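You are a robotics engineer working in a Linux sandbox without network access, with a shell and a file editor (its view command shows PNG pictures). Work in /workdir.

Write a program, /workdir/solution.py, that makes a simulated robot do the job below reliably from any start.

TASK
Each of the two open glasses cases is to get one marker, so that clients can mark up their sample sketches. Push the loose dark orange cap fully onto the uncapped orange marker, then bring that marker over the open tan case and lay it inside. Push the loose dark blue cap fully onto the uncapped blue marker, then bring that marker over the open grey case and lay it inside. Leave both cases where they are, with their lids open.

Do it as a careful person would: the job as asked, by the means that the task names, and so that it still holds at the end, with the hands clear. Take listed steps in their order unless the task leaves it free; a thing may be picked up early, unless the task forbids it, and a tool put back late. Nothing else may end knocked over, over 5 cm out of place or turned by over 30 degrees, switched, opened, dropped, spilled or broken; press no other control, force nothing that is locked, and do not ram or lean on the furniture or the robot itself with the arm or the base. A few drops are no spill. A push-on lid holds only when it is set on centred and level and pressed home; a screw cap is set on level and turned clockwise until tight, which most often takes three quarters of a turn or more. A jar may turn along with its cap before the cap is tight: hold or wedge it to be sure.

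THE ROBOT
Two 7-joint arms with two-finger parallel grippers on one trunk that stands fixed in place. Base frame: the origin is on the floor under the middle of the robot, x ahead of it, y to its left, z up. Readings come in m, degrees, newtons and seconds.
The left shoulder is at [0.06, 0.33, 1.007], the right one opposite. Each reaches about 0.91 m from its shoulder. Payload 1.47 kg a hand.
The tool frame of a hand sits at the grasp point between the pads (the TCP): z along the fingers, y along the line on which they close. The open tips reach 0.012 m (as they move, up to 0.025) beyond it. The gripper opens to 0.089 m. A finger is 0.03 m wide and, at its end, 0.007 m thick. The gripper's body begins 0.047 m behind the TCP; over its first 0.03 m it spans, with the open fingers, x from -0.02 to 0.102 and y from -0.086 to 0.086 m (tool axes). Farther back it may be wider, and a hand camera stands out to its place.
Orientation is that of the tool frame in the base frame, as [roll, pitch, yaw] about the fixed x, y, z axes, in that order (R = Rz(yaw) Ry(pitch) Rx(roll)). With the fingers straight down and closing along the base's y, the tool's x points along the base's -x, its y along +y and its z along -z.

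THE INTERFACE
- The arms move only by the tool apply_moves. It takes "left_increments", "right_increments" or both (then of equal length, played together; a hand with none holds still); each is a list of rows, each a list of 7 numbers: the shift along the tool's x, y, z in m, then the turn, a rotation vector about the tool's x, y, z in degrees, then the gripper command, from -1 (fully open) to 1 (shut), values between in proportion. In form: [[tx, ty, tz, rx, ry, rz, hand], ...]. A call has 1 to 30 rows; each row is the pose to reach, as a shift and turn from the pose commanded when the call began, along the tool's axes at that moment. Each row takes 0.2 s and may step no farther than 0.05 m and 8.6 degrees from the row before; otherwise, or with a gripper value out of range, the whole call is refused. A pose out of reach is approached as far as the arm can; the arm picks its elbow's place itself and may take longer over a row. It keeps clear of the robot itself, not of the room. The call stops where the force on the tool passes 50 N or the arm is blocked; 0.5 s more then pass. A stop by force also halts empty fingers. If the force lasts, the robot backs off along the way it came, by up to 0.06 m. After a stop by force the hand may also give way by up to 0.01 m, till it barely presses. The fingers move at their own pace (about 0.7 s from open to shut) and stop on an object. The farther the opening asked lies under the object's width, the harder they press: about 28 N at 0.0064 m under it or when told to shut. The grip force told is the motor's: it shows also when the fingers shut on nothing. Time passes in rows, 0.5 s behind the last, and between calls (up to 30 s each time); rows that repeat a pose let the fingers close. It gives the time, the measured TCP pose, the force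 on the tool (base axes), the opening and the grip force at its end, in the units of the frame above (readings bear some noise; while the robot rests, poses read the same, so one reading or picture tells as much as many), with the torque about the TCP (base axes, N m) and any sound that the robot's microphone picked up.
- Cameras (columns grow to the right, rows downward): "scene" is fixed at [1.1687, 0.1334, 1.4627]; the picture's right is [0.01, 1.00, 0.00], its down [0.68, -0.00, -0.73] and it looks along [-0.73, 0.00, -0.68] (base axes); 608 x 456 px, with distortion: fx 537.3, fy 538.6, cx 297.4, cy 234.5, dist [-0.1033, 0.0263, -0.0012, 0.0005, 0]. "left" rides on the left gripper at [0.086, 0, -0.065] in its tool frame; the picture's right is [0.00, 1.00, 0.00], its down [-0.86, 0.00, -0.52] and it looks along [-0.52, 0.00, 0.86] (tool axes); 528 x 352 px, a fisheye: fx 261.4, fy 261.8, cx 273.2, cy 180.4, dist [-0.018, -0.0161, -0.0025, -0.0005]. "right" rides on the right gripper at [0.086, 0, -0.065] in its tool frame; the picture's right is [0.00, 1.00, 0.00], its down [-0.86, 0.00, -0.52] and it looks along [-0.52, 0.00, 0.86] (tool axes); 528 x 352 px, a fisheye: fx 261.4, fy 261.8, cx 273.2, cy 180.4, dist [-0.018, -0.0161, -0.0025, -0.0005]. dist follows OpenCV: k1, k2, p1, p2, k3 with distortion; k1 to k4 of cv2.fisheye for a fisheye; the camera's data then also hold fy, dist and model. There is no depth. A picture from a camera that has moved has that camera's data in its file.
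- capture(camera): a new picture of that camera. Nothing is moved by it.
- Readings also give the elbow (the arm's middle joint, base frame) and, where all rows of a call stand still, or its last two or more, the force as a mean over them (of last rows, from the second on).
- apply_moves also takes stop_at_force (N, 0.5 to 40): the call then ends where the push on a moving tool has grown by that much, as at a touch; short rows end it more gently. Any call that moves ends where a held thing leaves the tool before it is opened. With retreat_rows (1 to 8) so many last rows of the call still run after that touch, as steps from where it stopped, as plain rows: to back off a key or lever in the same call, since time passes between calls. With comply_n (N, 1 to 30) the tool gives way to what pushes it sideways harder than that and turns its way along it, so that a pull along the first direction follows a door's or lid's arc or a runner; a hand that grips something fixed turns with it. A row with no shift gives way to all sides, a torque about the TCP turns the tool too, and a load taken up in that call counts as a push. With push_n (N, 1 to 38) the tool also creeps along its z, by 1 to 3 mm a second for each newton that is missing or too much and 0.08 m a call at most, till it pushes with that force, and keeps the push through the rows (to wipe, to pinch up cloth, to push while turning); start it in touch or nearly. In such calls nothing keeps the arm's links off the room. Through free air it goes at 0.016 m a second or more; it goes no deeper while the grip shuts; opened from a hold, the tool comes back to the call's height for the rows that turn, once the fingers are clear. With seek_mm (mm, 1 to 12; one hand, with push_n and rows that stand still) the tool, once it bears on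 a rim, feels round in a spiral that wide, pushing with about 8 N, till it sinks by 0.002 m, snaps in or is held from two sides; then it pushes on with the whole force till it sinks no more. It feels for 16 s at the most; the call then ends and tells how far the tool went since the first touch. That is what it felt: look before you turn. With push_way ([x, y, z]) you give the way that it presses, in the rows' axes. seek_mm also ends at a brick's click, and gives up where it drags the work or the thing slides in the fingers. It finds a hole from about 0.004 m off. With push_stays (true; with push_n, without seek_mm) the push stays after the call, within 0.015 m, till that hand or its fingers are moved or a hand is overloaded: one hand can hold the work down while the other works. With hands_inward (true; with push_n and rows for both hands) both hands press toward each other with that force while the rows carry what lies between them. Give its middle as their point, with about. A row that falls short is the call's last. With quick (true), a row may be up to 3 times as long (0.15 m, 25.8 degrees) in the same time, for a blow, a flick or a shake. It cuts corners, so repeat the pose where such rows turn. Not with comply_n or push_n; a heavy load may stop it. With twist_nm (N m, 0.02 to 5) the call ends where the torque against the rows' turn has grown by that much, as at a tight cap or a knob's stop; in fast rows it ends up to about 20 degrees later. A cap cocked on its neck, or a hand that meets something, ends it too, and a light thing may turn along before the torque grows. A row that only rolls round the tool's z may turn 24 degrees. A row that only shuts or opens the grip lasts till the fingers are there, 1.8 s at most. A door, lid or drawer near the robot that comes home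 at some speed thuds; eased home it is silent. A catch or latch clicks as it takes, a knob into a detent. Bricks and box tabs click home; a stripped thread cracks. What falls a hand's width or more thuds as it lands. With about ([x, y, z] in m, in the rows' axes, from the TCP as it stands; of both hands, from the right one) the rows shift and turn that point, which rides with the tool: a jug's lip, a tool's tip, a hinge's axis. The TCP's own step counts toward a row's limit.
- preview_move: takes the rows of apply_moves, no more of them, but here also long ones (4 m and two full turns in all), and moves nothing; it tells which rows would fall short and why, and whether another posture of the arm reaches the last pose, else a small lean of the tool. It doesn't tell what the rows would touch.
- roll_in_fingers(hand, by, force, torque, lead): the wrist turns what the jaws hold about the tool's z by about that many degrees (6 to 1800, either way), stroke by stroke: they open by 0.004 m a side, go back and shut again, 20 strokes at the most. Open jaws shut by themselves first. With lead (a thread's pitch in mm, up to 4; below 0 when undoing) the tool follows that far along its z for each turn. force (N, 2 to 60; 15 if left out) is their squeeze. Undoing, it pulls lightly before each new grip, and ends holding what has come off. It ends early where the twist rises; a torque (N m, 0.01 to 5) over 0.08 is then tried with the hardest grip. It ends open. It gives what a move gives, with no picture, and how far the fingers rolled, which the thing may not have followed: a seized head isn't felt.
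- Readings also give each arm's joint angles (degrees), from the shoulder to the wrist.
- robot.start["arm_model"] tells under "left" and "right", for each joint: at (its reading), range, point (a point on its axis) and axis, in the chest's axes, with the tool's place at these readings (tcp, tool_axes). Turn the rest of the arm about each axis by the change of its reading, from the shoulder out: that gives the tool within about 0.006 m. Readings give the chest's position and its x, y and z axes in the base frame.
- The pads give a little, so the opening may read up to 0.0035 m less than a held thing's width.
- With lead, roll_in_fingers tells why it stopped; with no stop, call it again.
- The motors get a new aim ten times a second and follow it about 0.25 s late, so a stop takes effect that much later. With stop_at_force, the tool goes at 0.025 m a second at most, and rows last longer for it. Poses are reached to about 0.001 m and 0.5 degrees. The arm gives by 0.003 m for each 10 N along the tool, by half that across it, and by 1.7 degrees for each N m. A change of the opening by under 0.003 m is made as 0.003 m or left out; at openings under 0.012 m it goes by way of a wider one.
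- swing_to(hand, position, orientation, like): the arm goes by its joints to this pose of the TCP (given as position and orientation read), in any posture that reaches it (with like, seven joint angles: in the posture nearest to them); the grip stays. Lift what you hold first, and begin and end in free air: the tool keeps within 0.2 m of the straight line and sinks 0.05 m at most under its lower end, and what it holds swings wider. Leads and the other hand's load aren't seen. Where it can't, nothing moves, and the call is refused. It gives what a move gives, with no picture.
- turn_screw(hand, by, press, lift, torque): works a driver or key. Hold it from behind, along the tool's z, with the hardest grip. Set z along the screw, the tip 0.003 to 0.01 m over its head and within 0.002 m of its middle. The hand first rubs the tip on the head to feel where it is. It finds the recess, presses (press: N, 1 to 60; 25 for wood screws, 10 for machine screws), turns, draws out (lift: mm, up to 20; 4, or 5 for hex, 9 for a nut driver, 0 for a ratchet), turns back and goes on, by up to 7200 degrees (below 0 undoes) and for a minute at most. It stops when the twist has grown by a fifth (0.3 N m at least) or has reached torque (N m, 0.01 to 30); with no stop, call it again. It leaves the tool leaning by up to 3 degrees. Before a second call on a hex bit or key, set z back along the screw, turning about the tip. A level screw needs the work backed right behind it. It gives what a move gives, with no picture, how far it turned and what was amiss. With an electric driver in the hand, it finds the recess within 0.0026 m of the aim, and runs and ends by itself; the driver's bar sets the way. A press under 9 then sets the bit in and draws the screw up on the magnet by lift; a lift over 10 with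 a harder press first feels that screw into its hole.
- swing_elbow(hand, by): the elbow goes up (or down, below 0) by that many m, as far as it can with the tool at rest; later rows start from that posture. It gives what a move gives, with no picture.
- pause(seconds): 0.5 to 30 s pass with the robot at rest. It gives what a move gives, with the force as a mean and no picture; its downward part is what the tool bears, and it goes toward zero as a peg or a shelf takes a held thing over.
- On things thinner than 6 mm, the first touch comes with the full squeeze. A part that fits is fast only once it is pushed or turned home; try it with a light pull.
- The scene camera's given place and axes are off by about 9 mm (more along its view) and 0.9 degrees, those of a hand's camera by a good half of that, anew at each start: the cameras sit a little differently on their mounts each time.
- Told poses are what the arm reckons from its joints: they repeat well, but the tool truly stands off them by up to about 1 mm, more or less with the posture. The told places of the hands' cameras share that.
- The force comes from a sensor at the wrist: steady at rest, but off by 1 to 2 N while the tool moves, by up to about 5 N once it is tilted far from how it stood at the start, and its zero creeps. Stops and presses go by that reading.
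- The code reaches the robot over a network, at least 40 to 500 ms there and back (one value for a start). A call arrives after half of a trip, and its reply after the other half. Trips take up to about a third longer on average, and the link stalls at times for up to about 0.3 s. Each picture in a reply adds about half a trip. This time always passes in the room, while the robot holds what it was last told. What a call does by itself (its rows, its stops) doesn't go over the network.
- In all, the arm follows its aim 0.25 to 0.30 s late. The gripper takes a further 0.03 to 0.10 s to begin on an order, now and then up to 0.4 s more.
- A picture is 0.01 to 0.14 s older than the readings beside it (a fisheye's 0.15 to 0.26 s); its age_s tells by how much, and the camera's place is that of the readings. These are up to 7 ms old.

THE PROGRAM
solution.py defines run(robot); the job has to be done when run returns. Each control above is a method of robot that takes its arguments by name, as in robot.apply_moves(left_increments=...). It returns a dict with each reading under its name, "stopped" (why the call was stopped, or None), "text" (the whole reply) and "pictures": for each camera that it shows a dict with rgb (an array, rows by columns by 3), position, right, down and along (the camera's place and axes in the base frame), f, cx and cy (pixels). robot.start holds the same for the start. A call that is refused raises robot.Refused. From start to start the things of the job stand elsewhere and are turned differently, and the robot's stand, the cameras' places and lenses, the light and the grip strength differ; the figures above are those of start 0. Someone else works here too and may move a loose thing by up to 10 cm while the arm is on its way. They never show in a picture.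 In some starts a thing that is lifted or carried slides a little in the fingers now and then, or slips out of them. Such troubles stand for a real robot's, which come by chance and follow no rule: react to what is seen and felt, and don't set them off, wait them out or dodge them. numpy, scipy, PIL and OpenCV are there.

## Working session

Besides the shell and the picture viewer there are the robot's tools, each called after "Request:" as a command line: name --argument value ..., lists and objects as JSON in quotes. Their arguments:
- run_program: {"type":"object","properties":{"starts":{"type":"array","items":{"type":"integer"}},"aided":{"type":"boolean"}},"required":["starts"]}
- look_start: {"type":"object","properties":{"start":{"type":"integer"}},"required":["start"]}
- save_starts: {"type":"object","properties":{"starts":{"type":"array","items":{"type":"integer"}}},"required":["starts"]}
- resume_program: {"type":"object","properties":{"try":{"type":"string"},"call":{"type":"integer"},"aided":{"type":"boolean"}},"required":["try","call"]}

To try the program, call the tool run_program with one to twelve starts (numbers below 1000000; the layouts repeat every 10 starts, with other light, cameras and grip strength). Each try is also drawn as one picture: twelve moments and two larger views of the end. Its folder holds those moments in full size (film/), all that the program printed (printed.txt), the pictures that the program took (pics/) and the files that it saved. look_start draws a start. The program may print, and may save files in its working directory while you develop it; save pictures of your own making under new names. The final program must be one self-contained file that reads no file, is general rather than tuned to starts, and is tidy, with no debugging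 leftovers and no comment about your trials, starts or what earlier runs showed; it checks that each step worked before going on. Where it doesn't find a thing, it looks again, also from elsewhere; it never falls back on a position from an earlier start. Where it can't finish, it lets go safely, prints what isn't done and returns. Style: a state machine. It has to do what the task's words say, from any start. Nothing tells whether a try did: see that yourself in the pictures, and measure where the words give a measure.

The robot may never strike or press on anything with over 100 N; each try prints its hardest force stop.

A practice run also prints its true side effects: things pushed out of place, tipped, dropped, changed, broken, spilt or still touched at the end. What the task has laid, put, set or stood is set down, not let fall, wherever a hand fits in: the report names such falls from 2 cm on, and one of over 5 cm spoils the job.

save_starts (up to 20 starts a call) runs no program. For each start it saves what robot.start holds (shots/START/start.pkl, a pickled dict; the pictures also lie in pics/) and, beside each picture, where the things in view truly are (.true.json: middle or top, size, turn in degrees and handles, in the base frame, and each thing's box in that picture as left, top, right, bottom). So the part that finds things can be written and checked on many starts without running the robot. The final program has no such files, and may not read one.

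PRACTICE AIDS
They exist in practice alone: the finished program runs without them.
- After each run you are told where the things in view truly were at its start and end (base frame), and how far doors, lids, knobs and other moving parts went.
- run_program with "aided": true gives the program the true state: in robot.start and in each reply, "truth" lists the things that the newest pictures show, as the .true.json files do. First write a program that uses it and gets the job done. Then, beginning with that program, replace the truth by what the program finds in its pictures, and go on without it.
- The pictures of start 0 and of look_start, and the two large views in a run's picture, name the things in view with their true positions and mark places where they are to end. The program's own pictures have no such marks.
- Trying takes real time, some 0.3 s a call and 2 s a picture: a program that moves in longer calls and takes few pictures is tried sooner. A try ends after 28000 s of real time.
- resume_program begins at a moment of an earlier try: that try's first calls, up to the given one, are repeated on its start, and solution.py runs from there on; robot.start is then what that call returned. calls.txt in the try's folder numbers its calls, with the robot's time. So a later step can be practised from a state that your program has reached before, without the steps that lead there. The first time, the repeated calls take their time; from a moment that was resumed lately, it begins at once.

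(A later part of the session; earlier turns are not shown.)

View /workdir/runs/023_start212/film.png

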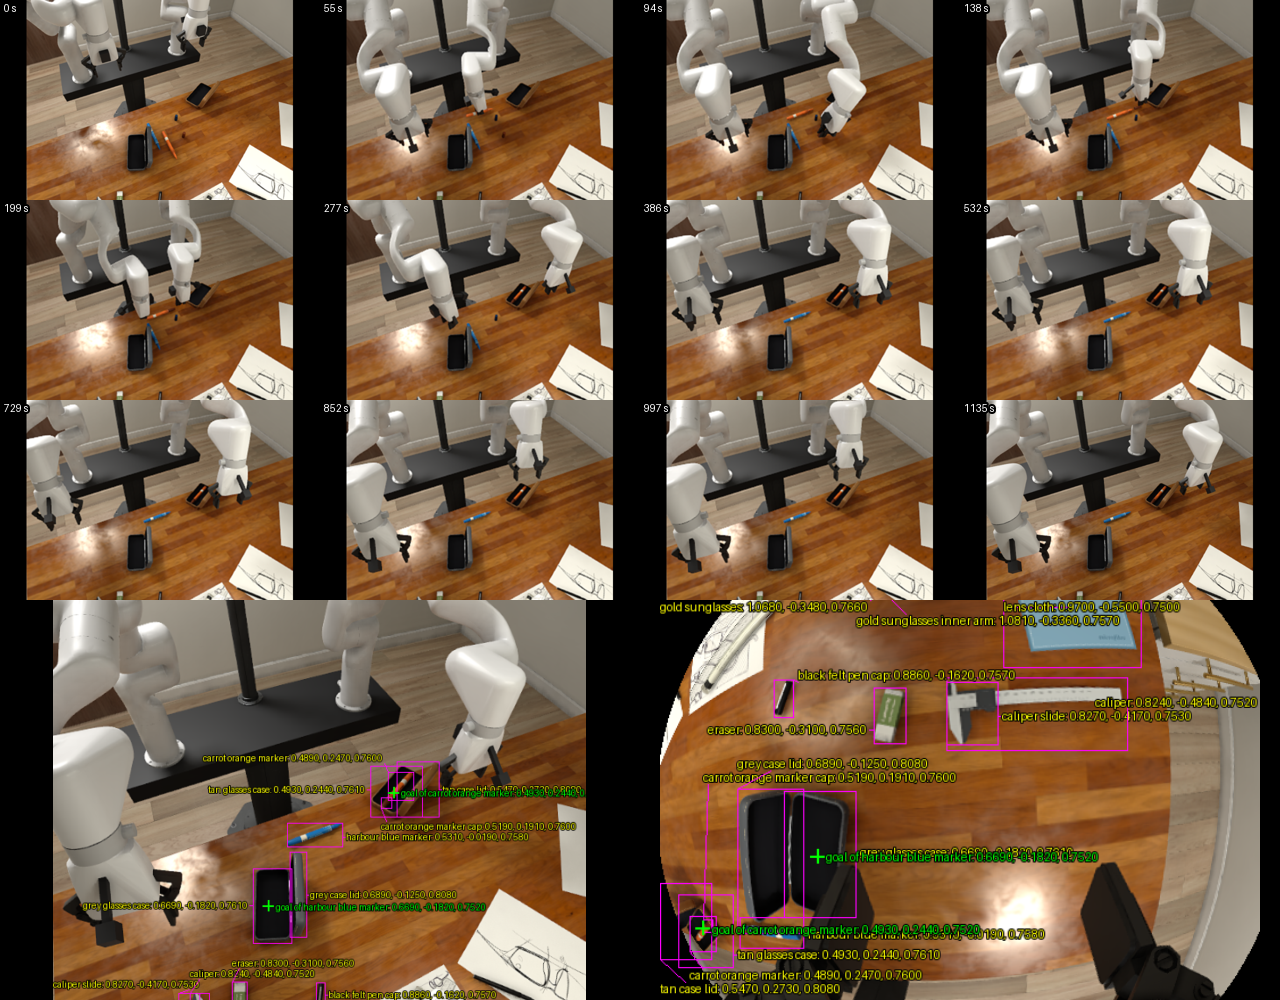

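```bash
cd /workdir && ls && cmp solution.py dev/final_v2.py && echo same && wc -l src/* && ls -d */ && ls tries 2>/dev/null | tail -15
```

```text
build.sh
dev
old
pics
runs
shots
solution.py
src
src_bak1
src_bak2
src_bak3
start0
same
   102 src/00_head.py
    94 src/10_geom.py
   221 src/20_shapes.py
   144 src/30_arms.py
   175 src/40_view.py
   205 src/45_fit.py
   261 src/50_eyes.py
   450 src/60_plan.py
   485 src/70_machine.py
  2137 total
dev/
old/
pics/
runs/
shots/
src/
src_bak1/
src_bak2/
src_bak3/
start0/
```

```bash
cd /workdir && cat src/60_plan*
```

```text
# ---------------------------------------------------------------- planning

class World:
    """What is believed to be where. Held parts are given in their hand's tool frame."""

    def __init__(self):
        self.table = None
        self.centre = None
        self.space = None
        self.cases = {}
        self.loose = {}
        self.capped = set()
        self.last_seen = {}
        self.held = {hand: None for hand in HANDS}

    @staticmethod
    def key(part):
        return part.colour, "cap" if part.kind == "cap" else "marker"

    def holder(self, key):
        return next((hand for hand, part in self.held.items() if part and self.key(part) == key), None)

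    def part(self, key):
        hand = self.holder(key)
        return self.held[hand] if hand else self.loose.get(key)

    def unheld(self):
        """Keys of the things that should lie somewhere: cases, markers and loose caps."""
        keys = [(case, "case") for _, case in JOBS] + [(colour, "marker") for colour, _ in JOBS]
        keys += [(colour, "cap") for colour, _ in JOBS if colour not in self.capped]
        return [key for key in keys if not self.holder(key)]

    def thing(self, key):
        return self.cases.get(key[0]) if key[1] == "case" else self.loose.get(key)

    def place(self, key, thing):
        self.last_seen[key] = thing.middle
        if key[1] == "case":
            self.cases[key[0]] = thing
        else:
            self.loose[key] = thing

    def forget(self, key):
        return self.cases.pop(key[0], None) if key[1] == "case" else self.loose.pop(key, None)

    def is_bare(self, points, margin):
        """Whether the points keep this far from the table's edge and from strange things."""
        cells = np.clip(np.rint((points[:, :2] - MAP_LOW) / MAP_STEP).astype(int), 0, np.subtract(self.space.shape, 1))
        return bool((self.space[cells[:, 0], cells[:, 1]] > margin).all())

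    def floor(self, point):
        return self.table + CASE_FLOOR * any(case.covers(point) for case in self.cases.values())

    def resting(self, part):
        """The part as it would stand or lie on the floor under it."""
        axis, height = unit(part.axis * [1, 1, 0]), RADIUS
        if part.upright:
            axis, height = UP * np.sign(part.axis[2]), part.length / 2
        elif part.kind == "cap":
            axis, height = axis + UP * (CAP[1][1] - RADIUS) / CAP_LENGTH, (RADIUS + CAP[1][1]) / 2
        return Part.around(part.kind, part.colour, np.array([*part.middle[:2], self.floor(part.middle) + height]), axis)

    def supports(self, marker):
        """Boxes of all that a marker could lie across; a cap on its nib isn't among them."""
        others = [part for key, part in self.loose.items()
                  if key != self.key(marker) and not (part.kind == "cap" and depth_in(marker, part) is not None)]
        return [box for other in (*self.cases.values(), *others) for box in other.boxes()]

    def may_be_propped(self, marker):
        return clearance(self.resting(marker).points(), self.supports(marker)) < 0.008

    def is_propped(self, part):
        return not part.upright and part.middle[2] > self.floor(part.middle) + RADIUS + 0.003

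    def settled(self, marker):
        """A propped marker let down onto what's under it, about its low end or level; None if nothing bears it."""
        boxes, ends = self.supports(marker), marker.at(np.array([0, marker.length]))
        level = abs(marker.axis[2]) < 0.04
        floors = np.array([self.floor(end) for end in ends]) + RADIUS
        lifted = np.ones(2) if level else np.eye(2)[ends[:, 2].argmax()]
        for rise in np.arange(0.044, 0.011, -0.001):
            ends[:, 2] = floors + rise * lifted
            trial = Part.around(marker.kind, marker.colour, ends.mean(0), ends[1] - ends[0])
            halves = (trial.at(np.linspace(-0.002, marker.length + 0.002, 60)) - UP * RADIUS).reshape(2, -1, 3)
            if all(clearance(half, boxes) < 0.001 for half in halves[lifted > 0]):
                return trial
        return None


@dataclass
class Grasp:
    opening: float
    hover: np.ndarray
    pose: np.ndarray
    lift: list


@dataclass
class Laying:
    hover: np.ndarray
    steps: list
    leave: np.ndarray


class Planner:
    """Chooses poses and routes that are within reach and clear of everything known."""

    def __init__(self, arms, world):
        self.arms, self.world = arms, world
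        self.setbacks = 0

    def supposing(self, part, hand=None, tool=None):
        """A planner for the world with this part taken away, or held by a hand that took it at this pose."""
        world = copy(self.world)
        world.loose = {key: other for key, other in world.loose.items() if key != World.key(part)}
        if hand:
            world.held = {**world.held, hand: part.moved(inverse(tool))}
        return Planner(self.arms, world)

    def ranked(self, options):
        """The options of finite cost, the cheapest first; each setback stirs their order more."""
        stir = np.random.default_rng(self.setbacks).random(len(options)) * min(self.setbacks, 3)
        order = np.argsort(stir + [option[0] for option in options], kind="stable")
        return [options[k] for k in order if options[k][0] < np.inf]

    def obstacles(self, hand=None, skip=()):
        boxes = [box for case in self.world.cases.values() for box in case.boxes()]
        boxes += [box for key, part in self.world.loose.items() if key not in skip for box in part.boxes()]
        if hand:
            boxes += self.occupied(OTHER[hand], self.arms.tool(OTHER[hand]))
        return boxes

    def occupied(self, hand, tool):
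        load = self.world.held[hand]
        boxes = hand_boxes(self.arms.width(hand)) + (load.boxes() if load else [])
        return [box.moved(tool) for box in boxes]

    def body(self, opening, load=None):
        points = hand_points(2 * round(opening * 500))
        return np.vstack([points, load.points()]) if load else points

    def room(self, points, poses, boxes, table=True, least=0.0):
        """Clearance of the tool-fixed points along the poses; not told exactly once it's under the least."""
        room = np.inf
        for tool in poses:
            placed = apply(tool, points)
            room = min(room, clearance(placed, boxes), placed[:, 2].min() - self.world.table if table else np.inf)
            if room < least:
                break
        return room

    def effort(self, hand, tool):
        """A cost that grows toward the limits of the arm; infinite beyond them."""
        stretch, twist, bend, roll = self.arms.posture(hand, tool)
        fold = bend * np.cos(np.radians(twist))
        if stretch > MAX_STRETCH or abs(roll) > MAX_WRIST_ROLL or fold < LEAST_WRIST_FOLD:
            return np.inf
        return max(stretch - 0.60, 0) / 0.02 + max(28 - fold, 0) / 8 + max(abs(roll) - 105, 0) / 30

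    def route(self, hand, target):
        """The lowest clear way to the target: straight, or up, across and down; None if there's none."""
        here, boxes = self.arms.tool(hand), self.obstacles(hand)
        points = self.body(self.arms.width(hand), self.world.held[hand])
        ways = [[target]]
        for slanted, height in itertools.product((False, True), self.world.table + np.arange(0.07, 0.32, 0.025)):
            if height > min(here[2, 3], target[2, 3]):
                ways.append([shifted(p, (p[:3, 2] / p[2, 2] if slanted else UP) * max(height - p[2, 3], 0))
                             for p in (here, target)] + [target])
        at_ends, rooms, refused = self.room(points, [here], boxes), {}, set()
        at_ends = min(at_ends, max(self.room(points, [target], boxes), 0))
        for wanted in (min(0.02, 0.8 * at_ends), min(0.008, 0.5 * at_ends), min(0.002, at_ends - 0.001)):
            for k, way in enumerate(ways):
                if k not in rooms:
                    poses = self.arms.path(hand, way, step=0.012)
                    rooms[k] = self.room(points, poses, boxes, least=min(at_ends - 0.001, 0))
                if rooms[k] >= wanted and k not in refused and len(refused) < 4:
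                    if self.arms.can_reach(hand, self.arms.path(hand, way)):
                        return way
                    refused.add(k)
        return None

    def grips(self, hand, part):
        """Ways to pinch the part, as (cost, opening, tool pose)."""
        openings = ((0.038, 0.0), (0.028, 0.7), (0.022, 2.5))
        if part.upright:
            ahead = bearing(part.middle - self.arms.shoulder[hand])
            for aside, pitch, (opening, cost) in itertools.product(
                    range(-160, 161, 20), (50, 42, 35), openings):
                axes = hand_axes(ahead + aside, pitch)
                bare = 0.005 + FINGER_HALF * np.sin(np.radians(pitch))
                tips = part.at(bare if part.axis[2] > 0 else CAP_LENGTH - bare)
                yield (cost + abs(aside) / 180 + (50 - pitch) / 15, opening,
                       pose(tips - axes[:, 2] * fingertip(2 * RADIUS), axes))
            return
        best, stations, front = {"cap": (CAP_GRIP, CAP_GRIP + np.array([0, -0.008, 0.008, -0.016]), -1),
                                 "marker": (0.07, np.arange(0.01, 0.111, 0.01), 1),
                                 "capped": (0.07, np.arange(0.01, 0.151, 0.01), 1)}[part.kind]
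        floor = self.world.floor(part.middle)
        propped = self.world.is_propped(part)
        depths, rolls = ((0.008, 0.004), (0, 8, -8, 17, -17, 27, -27)) if propped else ((0.008,), (0, 6, -6, 12, -12))
        for side, pitch, roll in itertools.product((1, -1), (0, 7, -7, 14, -14, 21, -21, 30, -30, 42, -42), rolls):
            axes = hand_axes(bearing(side * part.axis), pitch, roll)
            turn_cost = 2.0 * (side != front) + abs(pitch) / 10 + abs(roll) / 4
            for station, depth, (opening, cost) in itertools.product(stations, depths, openings):
                lowest = FINGER_HALF * abs(axes[2, 0]) + (opening / 2 + FINGER_THICK) * abs(axes[2, 1])
                point = part.at(station)
                overlap = min((point[2] - floor - 0.0012 - lowest) / -axes[2, 2], depth)
                if overlap + FINGER_HALF * abs(axes[2, 0]) > 0.0025 and overlap > -0.002:
                    cost += turn_cost + 7.5 * abs(station - best) / part.length + (depths[0] - depth) / 0.002
                    yield cost, opening, pose(point - axes[:, 2] * (fingertip(2 * RADIUS) - overlap), axes)

    def grasps(self, hand, part, suits=None):
        """Clear grasps of a loose part, the best first; suits may refuse a tool pose."""
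        boxes = self.obstacles(skip=[World.key(part)])
        lifts = list(itertools.islice(self.lifts(part, boxes), 8))
        options = self.ranked([(cost + self.effort(hand, tool), opening, tool)
                               for cost, opening, tool in (self.grips(hand, part) if lifts else ())])
        rooms = {}
        for wanted, dearest in ((0.009, 4.5), (0.005, 9.0), (0.0015, np.inf)):
            for k, (cost, opening, tool) in enumerate(options):
                if cost > dearest:
                    continue
                points = self.body(opening)
                if k not in rooms:
                    low = apply(tool, points[points[:, 2] < -0.04])[:, 2].min() < self.world.table + 0.008
                    rooms[k] = 0.0 if low else self.room(points, [tool], boxes, table=False)
                if rooms[k] < wanted + 0.0005 or (suits and not suits(tool)):
                    continue
                hover = self.way_out(hand, tool, points, boxes, wanted, ([-tool[:3, 2] * 0.045], [UP * 0.045]))
                lift = hover and self.way_out(hand, tool, self.body(2 * RADIUS), boxes, wanted, lifts)
                if lift:
                    yield Grasp(opening, hover[-1], tool, lift)

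    def lifts(self, part, boxes):
        """Shifts, aside and then up, by which a part itself comes clear of what's around it."""
        points, ways = part.points(), [heading(bearing(part.axis) + yaw) for yaw in (90, 270, 0, 180)]
        at_start = clearance(points, boxes)
        asides = [0 * UP] + [way * far + UP * 0.002 for far in (0.015, 0.035, 0.06) for way in ways]
        rises = [UP * 0.045] + [UP * 0.04 + way * 0.02 for way in ways]
        for wanted, aside, rise in itertools.product((0.006, 0.001), asides, rises):
            way, least = [aside, aside + rise], min(wanted, at_start) - 0.001
            if (clearance(points + way[-1], boxes) > wanted
                    and all(clearance(points + shift, boxes) > least for shift in strides(way))):
                yield way

    def way_out(self, hand, tool, points, boxes, wanted, ways):
        """The first of these ways, each a list of shifts, that the hand can go from a pose at the table."""
        for way in ways:
            poses = [shifted(tool, shift) for shift in strides(way)[::-1]]
            if self.effort(hand, poses[0]) < np.inf and self.room(points, poses, boxes, False, wanted) >= wanted:
                return [shifted(tool, shift) for shift in way]
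        return None

    def can_take(self, part):
        return any(next(self.grasps(hand, part), None) for hand in HANDS)

    def foresight(self, hand, part):
        """A test whether, taken at a tool pose, the part can go to its next place without a new grip."""
        case, marker = self.world.cases.get(dict(JOBS)[part.colour]), self.world.loose.get((part.colour, "marker"))
        is_cap, answers = part.kind == "cap", {}

        def suits(tool):
            load = part.moved(inverse(tool))
            hold = (*np.rint(load.axis * 8), round(load.middle[0] / 0.03))
            if hold not in answers:
                then = self.supposing(part, hand, tool)
                answers[hold] = then.lining_up(hand, marker) if is_cap else next(then.layings(hand, case), None)
            return answers[hold] is not None

        return suits if (part.kind == "capped" and case) or (is_cap and marker and not part.upright) else None

    def holding(self, hand, frame, spin):
        """The tool pose that puts the held part at this frame, spun about its axis."""
        load = self.world.held[hand]
        grip = pose(load.frame[:3, 3], axes_from(load.axis, cross([0, 1, 0], load.axis)))
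        return frame @ pose([0, 0, 0], turn([0, 0, spin])) @ inverse(grip)

    def pokes(self, hand, point, way, swings, sweep, boxes, wanted):
        """Poses of the shut hand behind a point on the table, ready to push this way, as (cost, pose)."""
        points, options = self.body(0.0), []
        for spin, swing, slant in itertools.product(PUSH_SPINS, swings, (0, 5, -5)):
            axes = turn(way * swing) @ turn(cross(way, UP) * slant) @ hand_axes(bearing(way) + spin)
            fingers = points[points[:, 2] > fingertip(0.0) - 2 * RADIUS] @ axes.T
            tips = axes[:, 2] * fingertip(0.0)
            position = point - tips - way * ((fingers - tips) @ way).max()
            position[2] = self.world.table + 0.002 - fingers[:, 2].min()
            tool = pose(position, axes)
            options.append((PUSH_SPINS[spin] + abs(swing) / 7 + abs(slant) / 3 + self.effort(hand, tool), tool))
        for cost, tool in self.ranked(options):
            if self.room(points, [shifted(tool, shift) for shift in sweep], boxes, table=False) >= wanted:
                yield cost, tool

    def pushers(self, marker, length, wanted):
        """Poses of the two shut hands at the ends of a lying marker, or None."""
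        if abs(marker.axis[1]) < 0.6:
            return None
        boxes, found = self.obstacles(skip=[(marker.colour, "marker"), (marker.colour, "cap")]), {}
        for hand in HANDS:
            way = -OUTWARD[hand] * np.sign(marker.axis[1]) * marker.axis
            end = marker.at(length / 2) - way * (length / 2 + PUSH_GAP)
            sweep = (0, way * 0.012, -way * 0.008, UP * 0.03)
            pokes = self.pokes(hand, end, way, (0, 7, -7, 14, -14), sweep, boxes, wanted)
            found[hand] = list(itertools.islice(pokes, 6))
            if not found[hand]:
                return None
        for (_, left), (_, right) in sorted(itertools.product(*found.values()), key=lambda p: p[0][0] + p[1][0]):
            if self.room(self.body(0.0), [left], [box.moved(right) for box in hand_boxes(0.0)], table=False) > 0.045:
                return {"left": left, "right": right}
        return None

    def best_pushers(self, marker, length):
        return next(filter(None, (self.pushers(marker, length, wanted) for wanted in (0.012, 0.006, 0.002))), None)

    def shoves(self, part):
        """Strokes (hand, start, end) of a shut hand that push a part to where it can be taken."""
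        boxes, points = self.obstacles(skip=[World.key(part)]), part.points()
        yaws = bearing(part.axis) + np.arange(0, 360, 30 if part.kind == "cap" else 180)
        for distance, way in itertools.product((0.04, 0.08, 0.13), [heading(yaw) for yaw in yaws]):
            there = part.moved(pose(way * distance))
            sweep = strides([way * distance])
            if (any(clearance(points + shift, boxes) < -0.002 for shift in sweep)
                    or not self.world.is_bare(there.middle[None], 0.01) or not self.can_take(there)):
                continue
            behind = part.middle + way * (((points - part.middle) @ way).min() - PUSH_GAP)
            for aside, hand in itertools.product((0, 0.006, -0.006, 0.012, -0.012), self.nearest(part.middle)):
                for _, tool in self.pokes(hand, behind + cross(UP, way) * aside, way, (0, 14, -14, 28, -28, 42, -42),
                                          (0, UP * 0.03, *sweep), boxes, 0.0015):
                    end = shifted(tool, way * (distance + PUSH_GAP))
                    fingers = [box.moved(tool) for box in finger_boxes(0.0)]
                    if self.effort(hand, end) < np.inf and clearance(behind[None] - way * 0.005, fingers) < 0:
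                        yield hand, tool, end

    def nearest(self, point):
        return sorted(HANDS, key=lambda hand: np.linalg.norm(point - self.arms.shoulder[hand]))

    def stroke_is_clear(self, hand, tool, marker, wanted):
        """Whether the hand, at the cap before the nib, can slide it on."""
        boxes = self.obstacles(skip=[(marker.colour, "marker"), (marker.colour, "cap")])
        poses = [shifted(tool, -marker.axis * d) for d in np.linspace(0, LINE_UP_GAP + LOOSE_DEPTH, 4)]
        poses += [shifted(p, UP * 0.04) for p in (poses[0], poses[-1])]
        return (all(self.effort(hand, p) < np.inf for p in poses)
                and self.room(self.body(0.028), poses, boxes, table=False) >= wanted)

    def workable(self, marker, wanted=0.003):
        """Whether the cap can be slid on and pressed home where the marker lies."""
        hand, spot = cap_side(marker), cap_on(marker, -LINE_UP_GAP)
        if marker.middle[2] > self.world.table + RADIUS + 0.001:
            return False
        strokes = (tool for cost, opening, tool in self.grips(hand, spot) if cost < 1.5 and opening == 0.028)
        return (self.pushers(marker, LENGTH["capped"], wanted) is not None
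                and any(self.stroke_is_clear(hand, tool, marker, wanted) for tool in strokes))

    def layings(self, hand, case, start=None):
        """Ways to tilt the held marker into the case: one end down to its wall, then level."""
        load, options = self.world.held[hand], []
        for way, aside, spin in itertools.product((1, -1), (0.008, 0.013, 0.003, 0.017), range(0, 360, 5)):
            axis = case.frame[:3, 0] * way
            middle = apply(case.frame, np.array([0, -aside, CASE_FLOOR + RADIUS]))
            tool = self.holding(hand, pose(middle - axis * load.length / 2, axes_from(axis, UP)), spin)
            lean = 90 - angle_between(tool[:3, 2], case.frame[:3, 1])
            if tool[2, 2] < -0.7 and -3 < lean < 17:
                cost = abs(aside - 0.008) / 0.008 + abs(lean - 5) / 6 + self.effort(hand, tool)
                if start is not None:
                    cost += np.linalg.norm(turn_vector(start[:3, :3].T @ tool[:3, :3])) / 60
                options.append((cost, axis, middle, tool))
        boxes, fingers = self.obstacles() + [case.lid_box()], self.body(RELEASE_OPENING)
        gripping, marker = self.body(2 * RADIUS), load.points()
        for wanted in (0.006, 0.002):
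            for _, axis, middle, tool in self.ranked(options):
                lift = UP * max(self.world.table + CASE_FLOOR + 0.001 - apply(tool, fingers)[:, 2].min(), 0.0005)
                middle, tool = middle + lift, shifted(tool, lift)
                for end in (-1, 1) if lift[2] < MOST_FALL else ():
                    low = middle + end * axis * load.length / 2
                    tilt = pose(low, turn(cross(UP, axis) * end * 9)) @ pose(-low)
                    wall = end * axis * (CASE_INNER[0] - load.length / 2 + 0.001)
                    hover = shifted(tool, UP * 0.055 - case.frame[:3, 1] * 0.004)
                    steps = [shifted(tilt @ tool, -end * axis * 0.005 + UP * 0.03),
                             shifted(tilt @ tool, -end * axis * 0.005 + UP * 0.005),
                             shifted(tilt @ tool, wall + UP * 0.005),
                             shifted(tool, wall * 0.9 + UP * 0.003), shifted(tool, wall * 0.7)]
                    leave = shifted(steps[-1], UP * 0.06 - case.frame[:3, 1] * 0.004)
                    leaving = self.arms.line(hand, steps[-1], leave, 0.015)
                    if (all(self.effort(hand, p) < np.inf for p in (hover, *steps))
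                            and self.room(gripping, [hover, *steps], boxes, table=False) > wanted
                            and self.room(marker, [hover, *steps], [case.lid_box()], table=False) > wanted
                            and self.room(fingers, leaving, boxes, table=False) > wanted):
                        yield Laying(hover, steps, leave)
                        break

    def putting(self, hand, part):
        """The tool pose that lays the held part where this one lies, or tips it over there; None if there's none."""
        load, body = self.world.held[hand], self.body(RELEASE_OPENING)
        tips = body[:, 2] > -0.04
        for rise in (0, 10, 20, 30) if load.kind == "cap" else (0,):
            low = 0.0 if load.axis[2] < 0 else load.length
            tilt = turn(cross(part.axis, UP) * rise * (-1 if low else 1))
            frame = pose(part.at(low), tilt) @ pose(-part.at(low)) @ part.frame
            frame[2, 3] += self.world.table - replace(part, frame=frame).points()[:, 2].min()
            frame[:3, :3] = axes_from(frame[:3, 2], UP)
            tool = min((self.holding(hand, frame, spin) for spin in (0, 180)), key=lambda t: t[2, 2])
            heights = apply(tool, body)[:, 2] - self.world.table
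            if heights[~tips].min() > 0.015:
                tool = shifted(tool, UP * max(0.001 - heights[tips].min(), 0))
                clear = self.effort(hand, tool) < 3 and self.room(
                    body, [tool, shifted(tool, UP * 0.04)], self.obstacles(), table=False) > 0.005
                return tool if clear else None
        return None

    def lining_up(self, hand, marker):
        """The tool pose that lays the held cap before the marker's nib, or None."""
        return self.putting(hand, cap_on(marker, -LINE_UP_GAP)) if abs(self.world.held[hand].axis[2]) < 0.55 else None

    def spots(self, part, gap, margin, like=None):
        """Places near a part where it could lie: across the table's middle or, if given, along this direction."""
        boxes, options = self.obstacles(), []
        stride, most = (45, 95) if part.kind == "cap" else (15, 50)
        offs = {yaw: angle_between(heading(yaw), like) if like is not None else abs(90 - yaw % 180)
                for yaw in range(0, 360, stride)}
        for x, y in itertools.product(np.arange(0.42, 0.73, 0.02), np.arange(-0.14, 0.141, 0.02)):
            middle = np.array([x, y, self.world.table + RADIUS])
            if not any(case.covers(middle, 0.02) for case in self.world.cases.values()):
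                cost = np.linalg.norm(middle[:2] - part.middle[:2]) / 0.1 + abs(y) / 0.2
                options += [(cost + off / 60, middle, yaw) for yaw, off in offs.items() if off < most]
        for _, middle, yaw in self.ranked(options):
            spot = Part.around(part.kind, part.colour, middle, heading(yaw))
            if (self.world.is_bare(spot.at(np.linspace(-0.02, part.length + 0.04, 10)), margin)
                    and clearance(spot.points(), boxes) > gap):
                yield spot

    def set_downs(self, hand, wanted):
        """Tool poses that put the held part down: a wanted one, if they can, where the next step needs it."""
        part = self.world.held[hand].moved(self.arms.tool(hand))
        marker = self.world.loose.get((part.colour, "marker"))
        if wanted and part.kind == "marker":
            for room in (0.014, 0.007):
                for spot in self.spots(part, 0.012, 0.05):
                    tool = self.putting(hand, spot)
                    if tool is not None and self.workable(spot, room):
                        yield tool
        elif wanted and marker and self.workable(marker):
            tool = self.lining_up(hand, marker)
            if tool is not None:
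                yield tool
        for gap, margin in ((0.025 if wanted else 0.05, 0.05), (0.012, 0.02)):
            for spot in self.spots(part, gap, margin, marker.axis if marker else None):
                tool = self.putting(hand, spot)
                if tool is not None:
                    yield tool
```

```bash
cd /workdir && cat src/70_machine.py
```

```text
# ---------------------------------------------------------------- the job

class Machine:
    """Each state is a method that does one step, checks it and returns the next state."""

    def __init__(self, robot):
        self.arms, self.world = Arms(robot), World()
        self.eyes = Eyes(self.arms, self.world)
        self.planner = Planner(self.arms, self.world)
        self.done, self.skipped = set(), set()
        self.visits = Counter()
        self.hand, self.target, self.choosy = HANDS[0], None, False

    def run(self):
        state = self.survey
        while state:
            self.visits[self.job, state.__name__] += 1
            if self.visits[self.job, state.__name__] > VISITS.get(state.__name__, np.inf):
                state = self.give_up
            state = self.step(state)
        self.report()

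    def step(self, state):
        """Run one state; if it breaks off, go on from what is known."""
        try:
            return state()
        except Exception as error:
            print(f"The step {state.__name__} broke off: {error!r}")
            return None if state in (self.survey, self.finish) else self.setback()

    def setback(self):
        """Note that a step has failed, so that the next try is planned differently."""
        self.planner.setbacks += 1
        return self.decide

    # ---- the job in hand

    @property
    def job(self):
        return next((job for job in JOBS if job[0] not in self.done | self.skipped), None)

    @property
    def case(self):
        return self.world.cases.get(self.job[1])

    @property
    def marker(self):
        return self.world.loose.get((self.job[0], "marker"))

    @property
    def cap(self):
        return self.world.loose.get((self.job[0], "cap"))

    def wants(self, part):
        return self.job is not None and part.colour == self.job[0]

    def missing(self):
        """Keys of the things that the job needs and whose place isn't known."""
        return [key for key in self.world.unheld() if key[0] in self.job and not self.world.thing(key)]

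    # ---- moves that several states use

    def observe(self, *hands):
        self.eyes.update([self.eyes.look(hand) for hand in hands])

    def rise(self, *hands):
        self.arms.nudge_all({hand: UP * 0.045 for hand in hands}, step=0.01)

    def travel(self, hand, target):
        """Go to the target by a clear way; False if there's none, or if the load is lost."""
        self.arms.raise_elbow(hand)
        for _ in range(2):
            way = self.planner.route(hand, target)
            if way is None:
                return False
            self.arms.move(hand, *way, step=0.016 if self.world.held[hand] else 0.03)
            if not self.grips_hold():
                return False
            if np.linalg.norm(self.arms.tool(hand)[:3, 3] - target[:3, 3]) < 0.004:
                return True
        return False

    def grips_hold(self):
        """False, with the belief put right, if a held thing has left the fingers."""
        lost = [hand for hand in HANDS if self.world.held[hand] and self.arms.width(hand) < LEAST_GRIP]
        for hand in lost:
            part, self.world.held[hand] = self.world.held[hand].moved(self.arms.tool(hand)), None
            self.world.last_seen[World.key(part)] = part.middle
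            print(f"The {' '.join(World.key(part))} slipped out of the {hand} hand.")
            self.arms.rest(2.0)
        return not lost

    def park(self, hand, busy=None):
        """Get the hand up and aside, and away from the point where the other one will be busy."""
        def aside(spot):
            return (OUTWARD[hand] * spot[1] > 0.28 and spot[2] > self.world.table + 0.12
                    and (busy is None or OUTWARD[hand] * (spot[1] - busy[1]) > 0.2))

        if aside(self.arms.tool(hand)[:3, 3]):
            return True
        for y, ahead in itertools.product((0.32, 0.40, 0.48, 0.56), (-0.03, 0.05, -0.1, 0.12)):
            target = pose([self.world.centre[0] + ahead, OUTWARD[hand] * y, self.world.table + 0.16], hand_axes(0))
            if aside(target[:3, 3]) and self.planner.effort(hand, target) < 1 and self.travel(hand, target):
                return True
        return False

    def pinch(self, hand, key, suits):
        """Hover over a loose part, look again, go down and shut the fingers; the grasp if it holds."""
        self.park(OTHER[hand], self.world.loose[key].middle)
        believed = self.world.loose[key]
        for grasp in itertools.islice(self.planner.grasps(hand, believed, suits), 0, 40, 4):
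            if self.arms.opening[hand] != grasp.opening:
                self.arms.set_opening(hand, grasp.opening)
            if self.travel(hand, grasp.hover):
                break
        else:
            self.setback()
            return None
        self.observe(hand)
        part = self.world.loose.get(key)
        if not part or separation(believed, part) > 0.003:
            return None
        target = displacement(believed, part) @ grasp.pose
        self.arms.move(hand, shifted(grasp.hover, target[:3, 3] - grasp.pose[:3, 3]))
        arrived = self.arms.move(hand, target, step=0.005, stop_at_force=7)
        if arrived or np.linalg.norm(self.arms.tool(hand)[:3, 3] - target[:3, 3]) < 0.0025:
            if arrived:
                self.arms.trim(hand, target)
            else:
                self.arms.nudge(hand, UP * 0.0008)
            self.observe(hand)
            if key in self.world.loose and separation(part, self.world.loose[key]) < 0.004:
                self.arms.set_opening(hand, 0.0)
                if LEAST_GRIP < self.arms.width(hand) < 2 * RADIUS + 0.003:
                    self.world.held[hand] = centred(self.world.forget(key).moved(inverse(self.arms.tool(hand))))
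                    self.done.discard(key[0])
                    return grasp
                print(f"The {hand} hand missed the {' '.join(key)}.")
                self.arms.set_opening(hand, grasp.opening)
        self.arms.move(hand, grasp.hover, step=0.012)
        self.observe(hand)
        if key in self.world.loose and separation(part, self.world.loose[key]) < 0.01:
            self.setback()
        return None

    def let_go(self, hand):
        part = self.world.held[hand].moved(self.arms.tool(hand))
        self.arms.set_opening(hand, RELEASE_OPENING)
        self.world.held[hand] = None
        self.world.place(World.key(part), self.world.resting(part))

    def lookouts(self, around):
        """Hands and poses from which to look over the table, first around a given point."""
        spots = [] if around is None else [(around[0], around[1], 0.17), (around[0], around[1], 0.27)]
        x = self.world.centre[0]
        spots += [(x + dx, y, 0.25) for dx in (-0.03, 0.12) for y in (0.0, 0.18, -0.18, 0.40, -0.40)]
        for x, y, height in spots:
            spot = np.array([x, y, self.world.table + height])
            for hand in self.planner.nearest(spot):
                ahead = bearing(spot - self.arms.shoulder[hand])
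                targets = [pose(spot - heading(ahead) * back, hand_axes(ahead, pitch))
                           for back, pitch in ((0.04, 20), (0.08, 30), (0.14, 35))]
                target = next((t for t in targets if self.planner.effort(hand, t) < 1.5), None)
                if target is not None:
                    yield hand, target
                    break

    def look_from(self, hand, target):
        """Take a picture from a lookout, with the fingers out of the way; False if the hand can't get there."""
        self.park(OTHER[hand], target[:3, 3])
        if not self.travel(hand, target):
            return False
        if self.arms.width(hand) < 0.06:
            self.arms.set_opening(hand, FULL_OPENING)
        self.observe(hand)
        return True

    # ---- states

    def survey(self):
        """Look over the table with both hands; calibrate the cameras and find the things."""
        views = [self.eyes.view(hand, self.arms.robot.start["pictures"][hand]) for hand in HANDS]
        for x, y, z, yaw, pitch in SURVEY_POSES:
            paths = {hand: self.arms.path(hand, [pose([x, y * side, z], hand_axes(yaw * side, pitch))])
                     for hand, side in OUTWARD.items()}
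            self.arms.play(paths, rest=3)
            views += [self.eyes.look(hand) for hand in HANDS]
        self.eyes.calibrate(views)
        self.eyes.update(views)
        self.eyes.map_table(views)
        middles = [part.middle for part in self.world.loose.values()]
        self.world.centre = np.mean(middles or [self.arms.tool(hand)[:3, 3] for hand in HANDS], axis=0)
        return self.decide

    def decide(self):
        """Pick the next step from what is held and what lies where."""
        self.grips_hold()
        for hand, part in self.world.held.items():
            if part:
                self.hand = hand
                return self.lay if part.kind == "capped" and self.wants(part) and self.case else self.set_down
        if self.job is None:
            return self.review
        if self.missing():
            return self.search
        marker, cap = self.marker, self.cap
        if marker.kind == "capped":
            return self.fetch(marker, self.planner.nearest(self.case.middle))
        depth = depth_in(marker, cap)
        if self.planner.setbacks % SETBACKS_IN_PLACE == SETBACKS_IN_PLACE - 1:
            self.setback()
        elif depth is not None and depth > CATCH_DEPTH:
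            if self.planner.best_pushers(marker, MARKER_LENGTH + CAP_LENGTH - depth):
                return self.press_home
        elif self.planner.workable(marker):
            if depth is not None and depth > -2.5 * LINE_UP_GAP:
                return self.slip_on
            return self.fetch(cap, [cap_side(marker), OTHER[cap_side(marker)]])
        return self.fetch(marker, self.planner.nearest(self.case.middle))

    def fetch(self, part, hands):
        """Choose how to get at a part: to take it, to take a neighbour away first, or to push it clear."""
        for choosy, hand in itertools.product((True, False), hands[::-1] if self.planner.setbacks % 2 else hands):
            if next(self.planner.grasps(hand, part, choosy and self.planner.foresight(hand, part)), None):
                self.hand, self.target, self.choosy = hand, World.key(part), choosy
                return self.take
        if part.kind == "capped" and lies_in(part, self.case):
            return self.confirm
        for key, other in self.world.loose.items():
            near = other is not part and clearance(part.points(), other.boxes()) < 0.05
            if near and self.planner.supposing(other).can_take(part):
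                for hand in self.planner.nearest(other.middle):
                    if next(self.planner.grasps(hand, other), None):
                        self.hand, self.target, self.choosy = hand, key, False
                        return self.take
        self.target = World.key(part)
        return self.shove

    def search(self):
        """Look again, from more places, for whatever the job lacks; after a vain round, fainter outlines will do."""
        for hand, target in self.lookouts(self.world.last_seen.get(self.missing()[0])):
            if self.look_from(hand, target) and not self.missing():
                break
        self.eyes.faintest = max(self.eyes.faintest - 0.05, LIKELY) if self.missing() else FOUND
        return self.decide

    def take(self):
        """Pinch a loose part and lift it."""
        hand, part = self.hand, self.world.loose[self.target]
        grasp = self.pinch(hand, self.target, self.choosy and self.planner.foresight(hand, part))
        if grasp:
            carry = self.arms.tool(hand) @ inverse(grasp.pose)
            self.arms.move(hand, *(carry @ p for p in grasp.lift), step=0.012)
        return self.decide

    def shove(self):
        """Push a part that can't be pinched along the table, with the shut fingers."""
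        part = self.world.loose[self.target]
        for hand, start, end in itertools.islice(self.planner.shoves(part), 0, 12, 3):
            self.park(OTHER[hand], part.middle)
            self.arms.set_opening(hand, RELEASE_OPENING)
            if self.travel(hand, shifted(start, UP * 0.03)):
                self.observe(hand)
                if self.target in self.world.loose and separation(part, self.world.loose[self.target]) < 0.003:
                    self.arms.set_opening(hand, 0.0)
                    self.arms.move(hand, start, end, step=0.004, stop_at_force=5)
                    self.rise(hand)
                    self.arms.set_opening(hand, RELEASE_OPENING)
                    self.observe(hand)
                return self.decide
        self.world.forget(self.target)
        return self.setback()

    def set_down(self):
        """Put the held part on the table; a cap is laid on its side."""
        hand = self.hand
        self.eyes.check_grip(hand)
        for tool in itertools.islice(self.planner.set_downs(hand, self.wants(self.world.held[hand])), 8):
            self.park(OTHER[hand], tool[:3, 3])
            if self.travel(hand, shifted(tool, UP * 0.02)):
                self.eyes.check_grip(hand)
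                if self.arms.move(hand, shifted(tool, UP * 0.009), step=0.004, stop_at_force=5):
                    self.arms.move(hand, tool, step=0.002, stop_at_force=4)
                if self.grips_hold():
                    self.let_go(hand)
                    self.rise(hand)
                    self.observe(hand)
            if not self.world.held[hand]:
                return self.decide
        return self.setback()

    def slip_on(self):
        """Pinch the cap where it lies before the nib and slide it on along the table."""
        marker, cap, hand = self.marker, self.cap, cap_side(self.marker)

        def suits(tool):
            station = (apply(tool, UP * fingertip(2 * RADIUS)) - cap.at(0.0)) @ cap.axis
            return abs(station - CAP_GRIP) < 0.004 and self.planner.stroke_is_clear(hand, tool, marker, 0.002)

        if not self.pinch(hand, World.key(cap), suits):
            return self.decide
        level = self.arms.tool(hand)[2, 3]
        for offset in PROBES:
            depths = (-0.004, ENTRY_DEPTH, CATCH_DEPTH + 0.004)
            stuck = next((depth for depth in depths if not self.slide(hand, level, depth, *offset)), None)
            if stuck is None:
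                self.slide(hand, level, LOOSE_DEPTH, *offset)
            elif stuck == ENTRY_DEPTH and self.at_nib(hand):
                # The nib is too thin to catch on the rim: it has met the cap's closed end.
                self.eyes.turn_round(hand)
                self.arms.nudge(hand, self.marker.axis * LINE_UP_GAP)
            if stuck is None or not self.at_nib(hand):
                break
        if self.world.held[hand]:
            self.let_go(hand)
        self.rise(hand)
        self.observe(hand)
        return self.decide

    def at_nib(self, hand):
        """Whether the hand holds the cap with its mouth at the marker's nib."""
        if not (self.marker and self.world.held[hand]):
            return False
        return separation(self.world.held[hand].moved(self.arms.tool(hand)), cap_on(self.marker, 0.0)) < 0.03

    def slide(self, hand, level, depth, aside, up):
        """Move the held cap along the table till the nib is this deep in it; False if the marker gives way."""
        if not self.at_nib(hand):
            return False
        marker, cap = self.marker, self.world.held[hand].moved(self.arms.tool(hand))
        mouth = marker.at(MARKER_LENGTH - depth) + cross(UP, marker.axis) * aside
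        swing = turn(UP * wrap(bearing(marker.axis) - bearing(cap.axis)))
        target = pose(mouth, swing) @ pose(-cap.at(0.0)) @ self.arms.tool(hand)
        target[2, 3] = level + 0.0002 + up
        self.arms.move(hand, target, step=0.003)
        self.arms.trim(hand, target)
        if not self.grips_hold():
            return False
        self.observe(hand)
        return bool(self.marker) and separation(marker, self.marker) < 0.004

    def press_home(self):
        """Squeeze the marker end to end between the shut hands till the cap snaps on."""
        marker, cap = self.marker, self.cap
        length = MARKER_LENGTH + CAP_LENGTH - depth_in(marker, cap)
        tools = self.planner.best_pushers(marker, length)
        self.park(OTHER[cap_side(marker)], marker.middle)
        for hand in (cap_side(marker), OTHER[cap_side(marker)]):
            if self.arms.opening[hand] != RELEASE_OPENING:
                self.arms.set_opening(hand, RELEASE_OPENING)
            if not self.travel(hand, shifted(tools[hand], UP * 0.03)):
                return self.setback()
        self.observe(*HANDS)
        if self.missing() or max(separation(marker, self.marker), separation(cap, self.cap)) > 0.003:
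            return self.decide
        for hand in HANDS:
            self.arms.set_opening(hand, 0.0)
        seated = (all(self.arms.move(hand, tools[hand], step=0.004, stop_at_force=6) for hand in HANDS)
                  and self.squeeze(-np.sign(marker.axis[1]) * marker.axis, length + 2 * PUSH_GAP - LENGTH["capped"]))
        if seated:
            middle = self.marker.at(length / 2)
            self.world.forget(World.key(cap))
            self.world.capped.add(cap.colour)
            self.world.place(World.key(marker), Part.around("capped", marker.colour, middle, marker.axis))
            self.planner.setbacks = 0
        self.rise(*HANDS)
        for hand in HANDS:
            self.arms.set_opening(hand, RELEASE_OPENING)
        self.observe(*HANDS)
        return self.decide if seated else self.setback()

    def squeeze(self, way, slack):
        """Push harder step by step; True if the cap snaps, or has gone all the way under the most force."""
        def close_in(step):
            self.arms.nudge_all({hand: way * OUTWARD[hand] * step for hand in HANDS}, step=0.002)
            span = (self.arms.tool("right") - self.arms.tool("left"))[:3, 3] @ way
            return np.array([-span, (self.arms.force("right") - self.arms.force("left")) @ way / 2])

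        start = close_in(0.0)
        seated, closed, push = False, 0.0, 0.0
        for _ in range(40):
            closed, push = close_in(0.002 if push < MOST_PUSH - 4 else 0.001) - start
            snapped = "snap" in self.arms.reading.get("heard", "")
            if snapped or push > MOST_PUSH or closed > slack + 0.015 or self.arms.reading["stopped"]:
                seated = snapped or (push > MOST_PUSH and abs(closed - slack) < 0.006)
                break
        tight = closed
        for _ in range(10):
            closed, push = close_in(-0.002 - max(push, 0) / 3000) - start
            if closed < tight - 0.006:
                break
        return seated

    def lay(self):
        """Bring the capped marker over its case, look, and lay it inside."""
        hand, start = self.hand, None
        self.park(OTHER[hand], self.case.middle)
        self.eyes.check_grip(hand)
        for _ in range(4):
            believed, load = self.case, self.world.held[hand]
            for laying in itertools.islice(self.planner.layings(hand, believed, start), 0, 24, 3):
                if self.travel(hand, laying.hover):
                    break
                if not self.world.held[hand]:
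                    return self.decide
            else:
                self.setback()
                return self.set_down
            view = self.eyes.look(hand)
            self.eyes.regrip(hand, view)
            self.eyes.update([view])
            if not self.case:
                return self.decide
            start = self.arms.tool(hand)
            if separation(believed, self.case) < 0.004 and separation(load, self.world.held[hand]) < 0.004:
                break
        laying = next(self.planner.layings(hand, self.case, start), None)
        if laying is None or not self.travel(hand, laying.steps[0]):
            return self.setback() if self.world.held[hand] else self.decide
        self.arms.move(hand, *laying.steps[1:], step=0.004, stop_at_force=6)
        if not self.grips_hold():
            self.arms.move(hand, laying.leave, step=0.012)
            return self.decide
        if self.arms.tool(hand)[2, 3] > laying.steps[-1][2, 3] + 0.004:
            self.arms.move(hand, laying.hover, step=0.01)
            return self.setback()
        self.let_go(hand)
        self.arms.move(hand, laying.leave, step=0.012)
        self.observe(hand)
        return self.confirm

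    def confirm(self):
        """See that the capped marker lies on the floor of its case."""
        if self.missing():
            self.search()
        if not self.missing() and lies_in(self.marker, self.case):
            self.done.add(self.job[0])
            self.planner.setbacks = 0
        return self.decide

    def review(self):
        """Look into the filled cases once more; a job that doesn't hold any more is taken up again."""
        for colour, case in JOBS:
            if colour in self.done:
                for hand, target in self.lookouts(self.world.last_seen[case, "case"]):
                    if self.look_from(hand, target):
                        break
                self.done.discard(colour)
                self.confirm()
                if colour not in self.done:
                    return self.decide
        return self.finish

    def give_up(self):
        """Leave the job in hand and go on with the next."""
        if self.job is None:
            return self.finish
        self.skipped.add(self.job[0])
        self.planner.setbacks = 0
        return self.decide

    def finish(self):
        """Let go of what is still held, take the hands away and tell how it went."""
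        for hand in HANDS:
            if self.world.held[hand]:
                body = apply(self.arms.tool(hand), self.planner.body(2 * RADIUS, self.world.held[hand]))
                self.arms.nudge(hand, UP * (self.world.table - body[:, 2].min()), stop_at_force=3)
                self.let_go(hand)
                self.rise(hand)
        for hand in HANDS:
            self.park(hand)
        return None

    def report(self):
        for colour, case in JOBS:
            if colour not in self.done:
                print(f"Not done: the {colour} marker does not lie capped in the {case} case.")
        if len(self.done) == len(JOBS):
            print("Both markers are capped and lie in their cases.")


def run(robot):
    Machine(robot).run()
```

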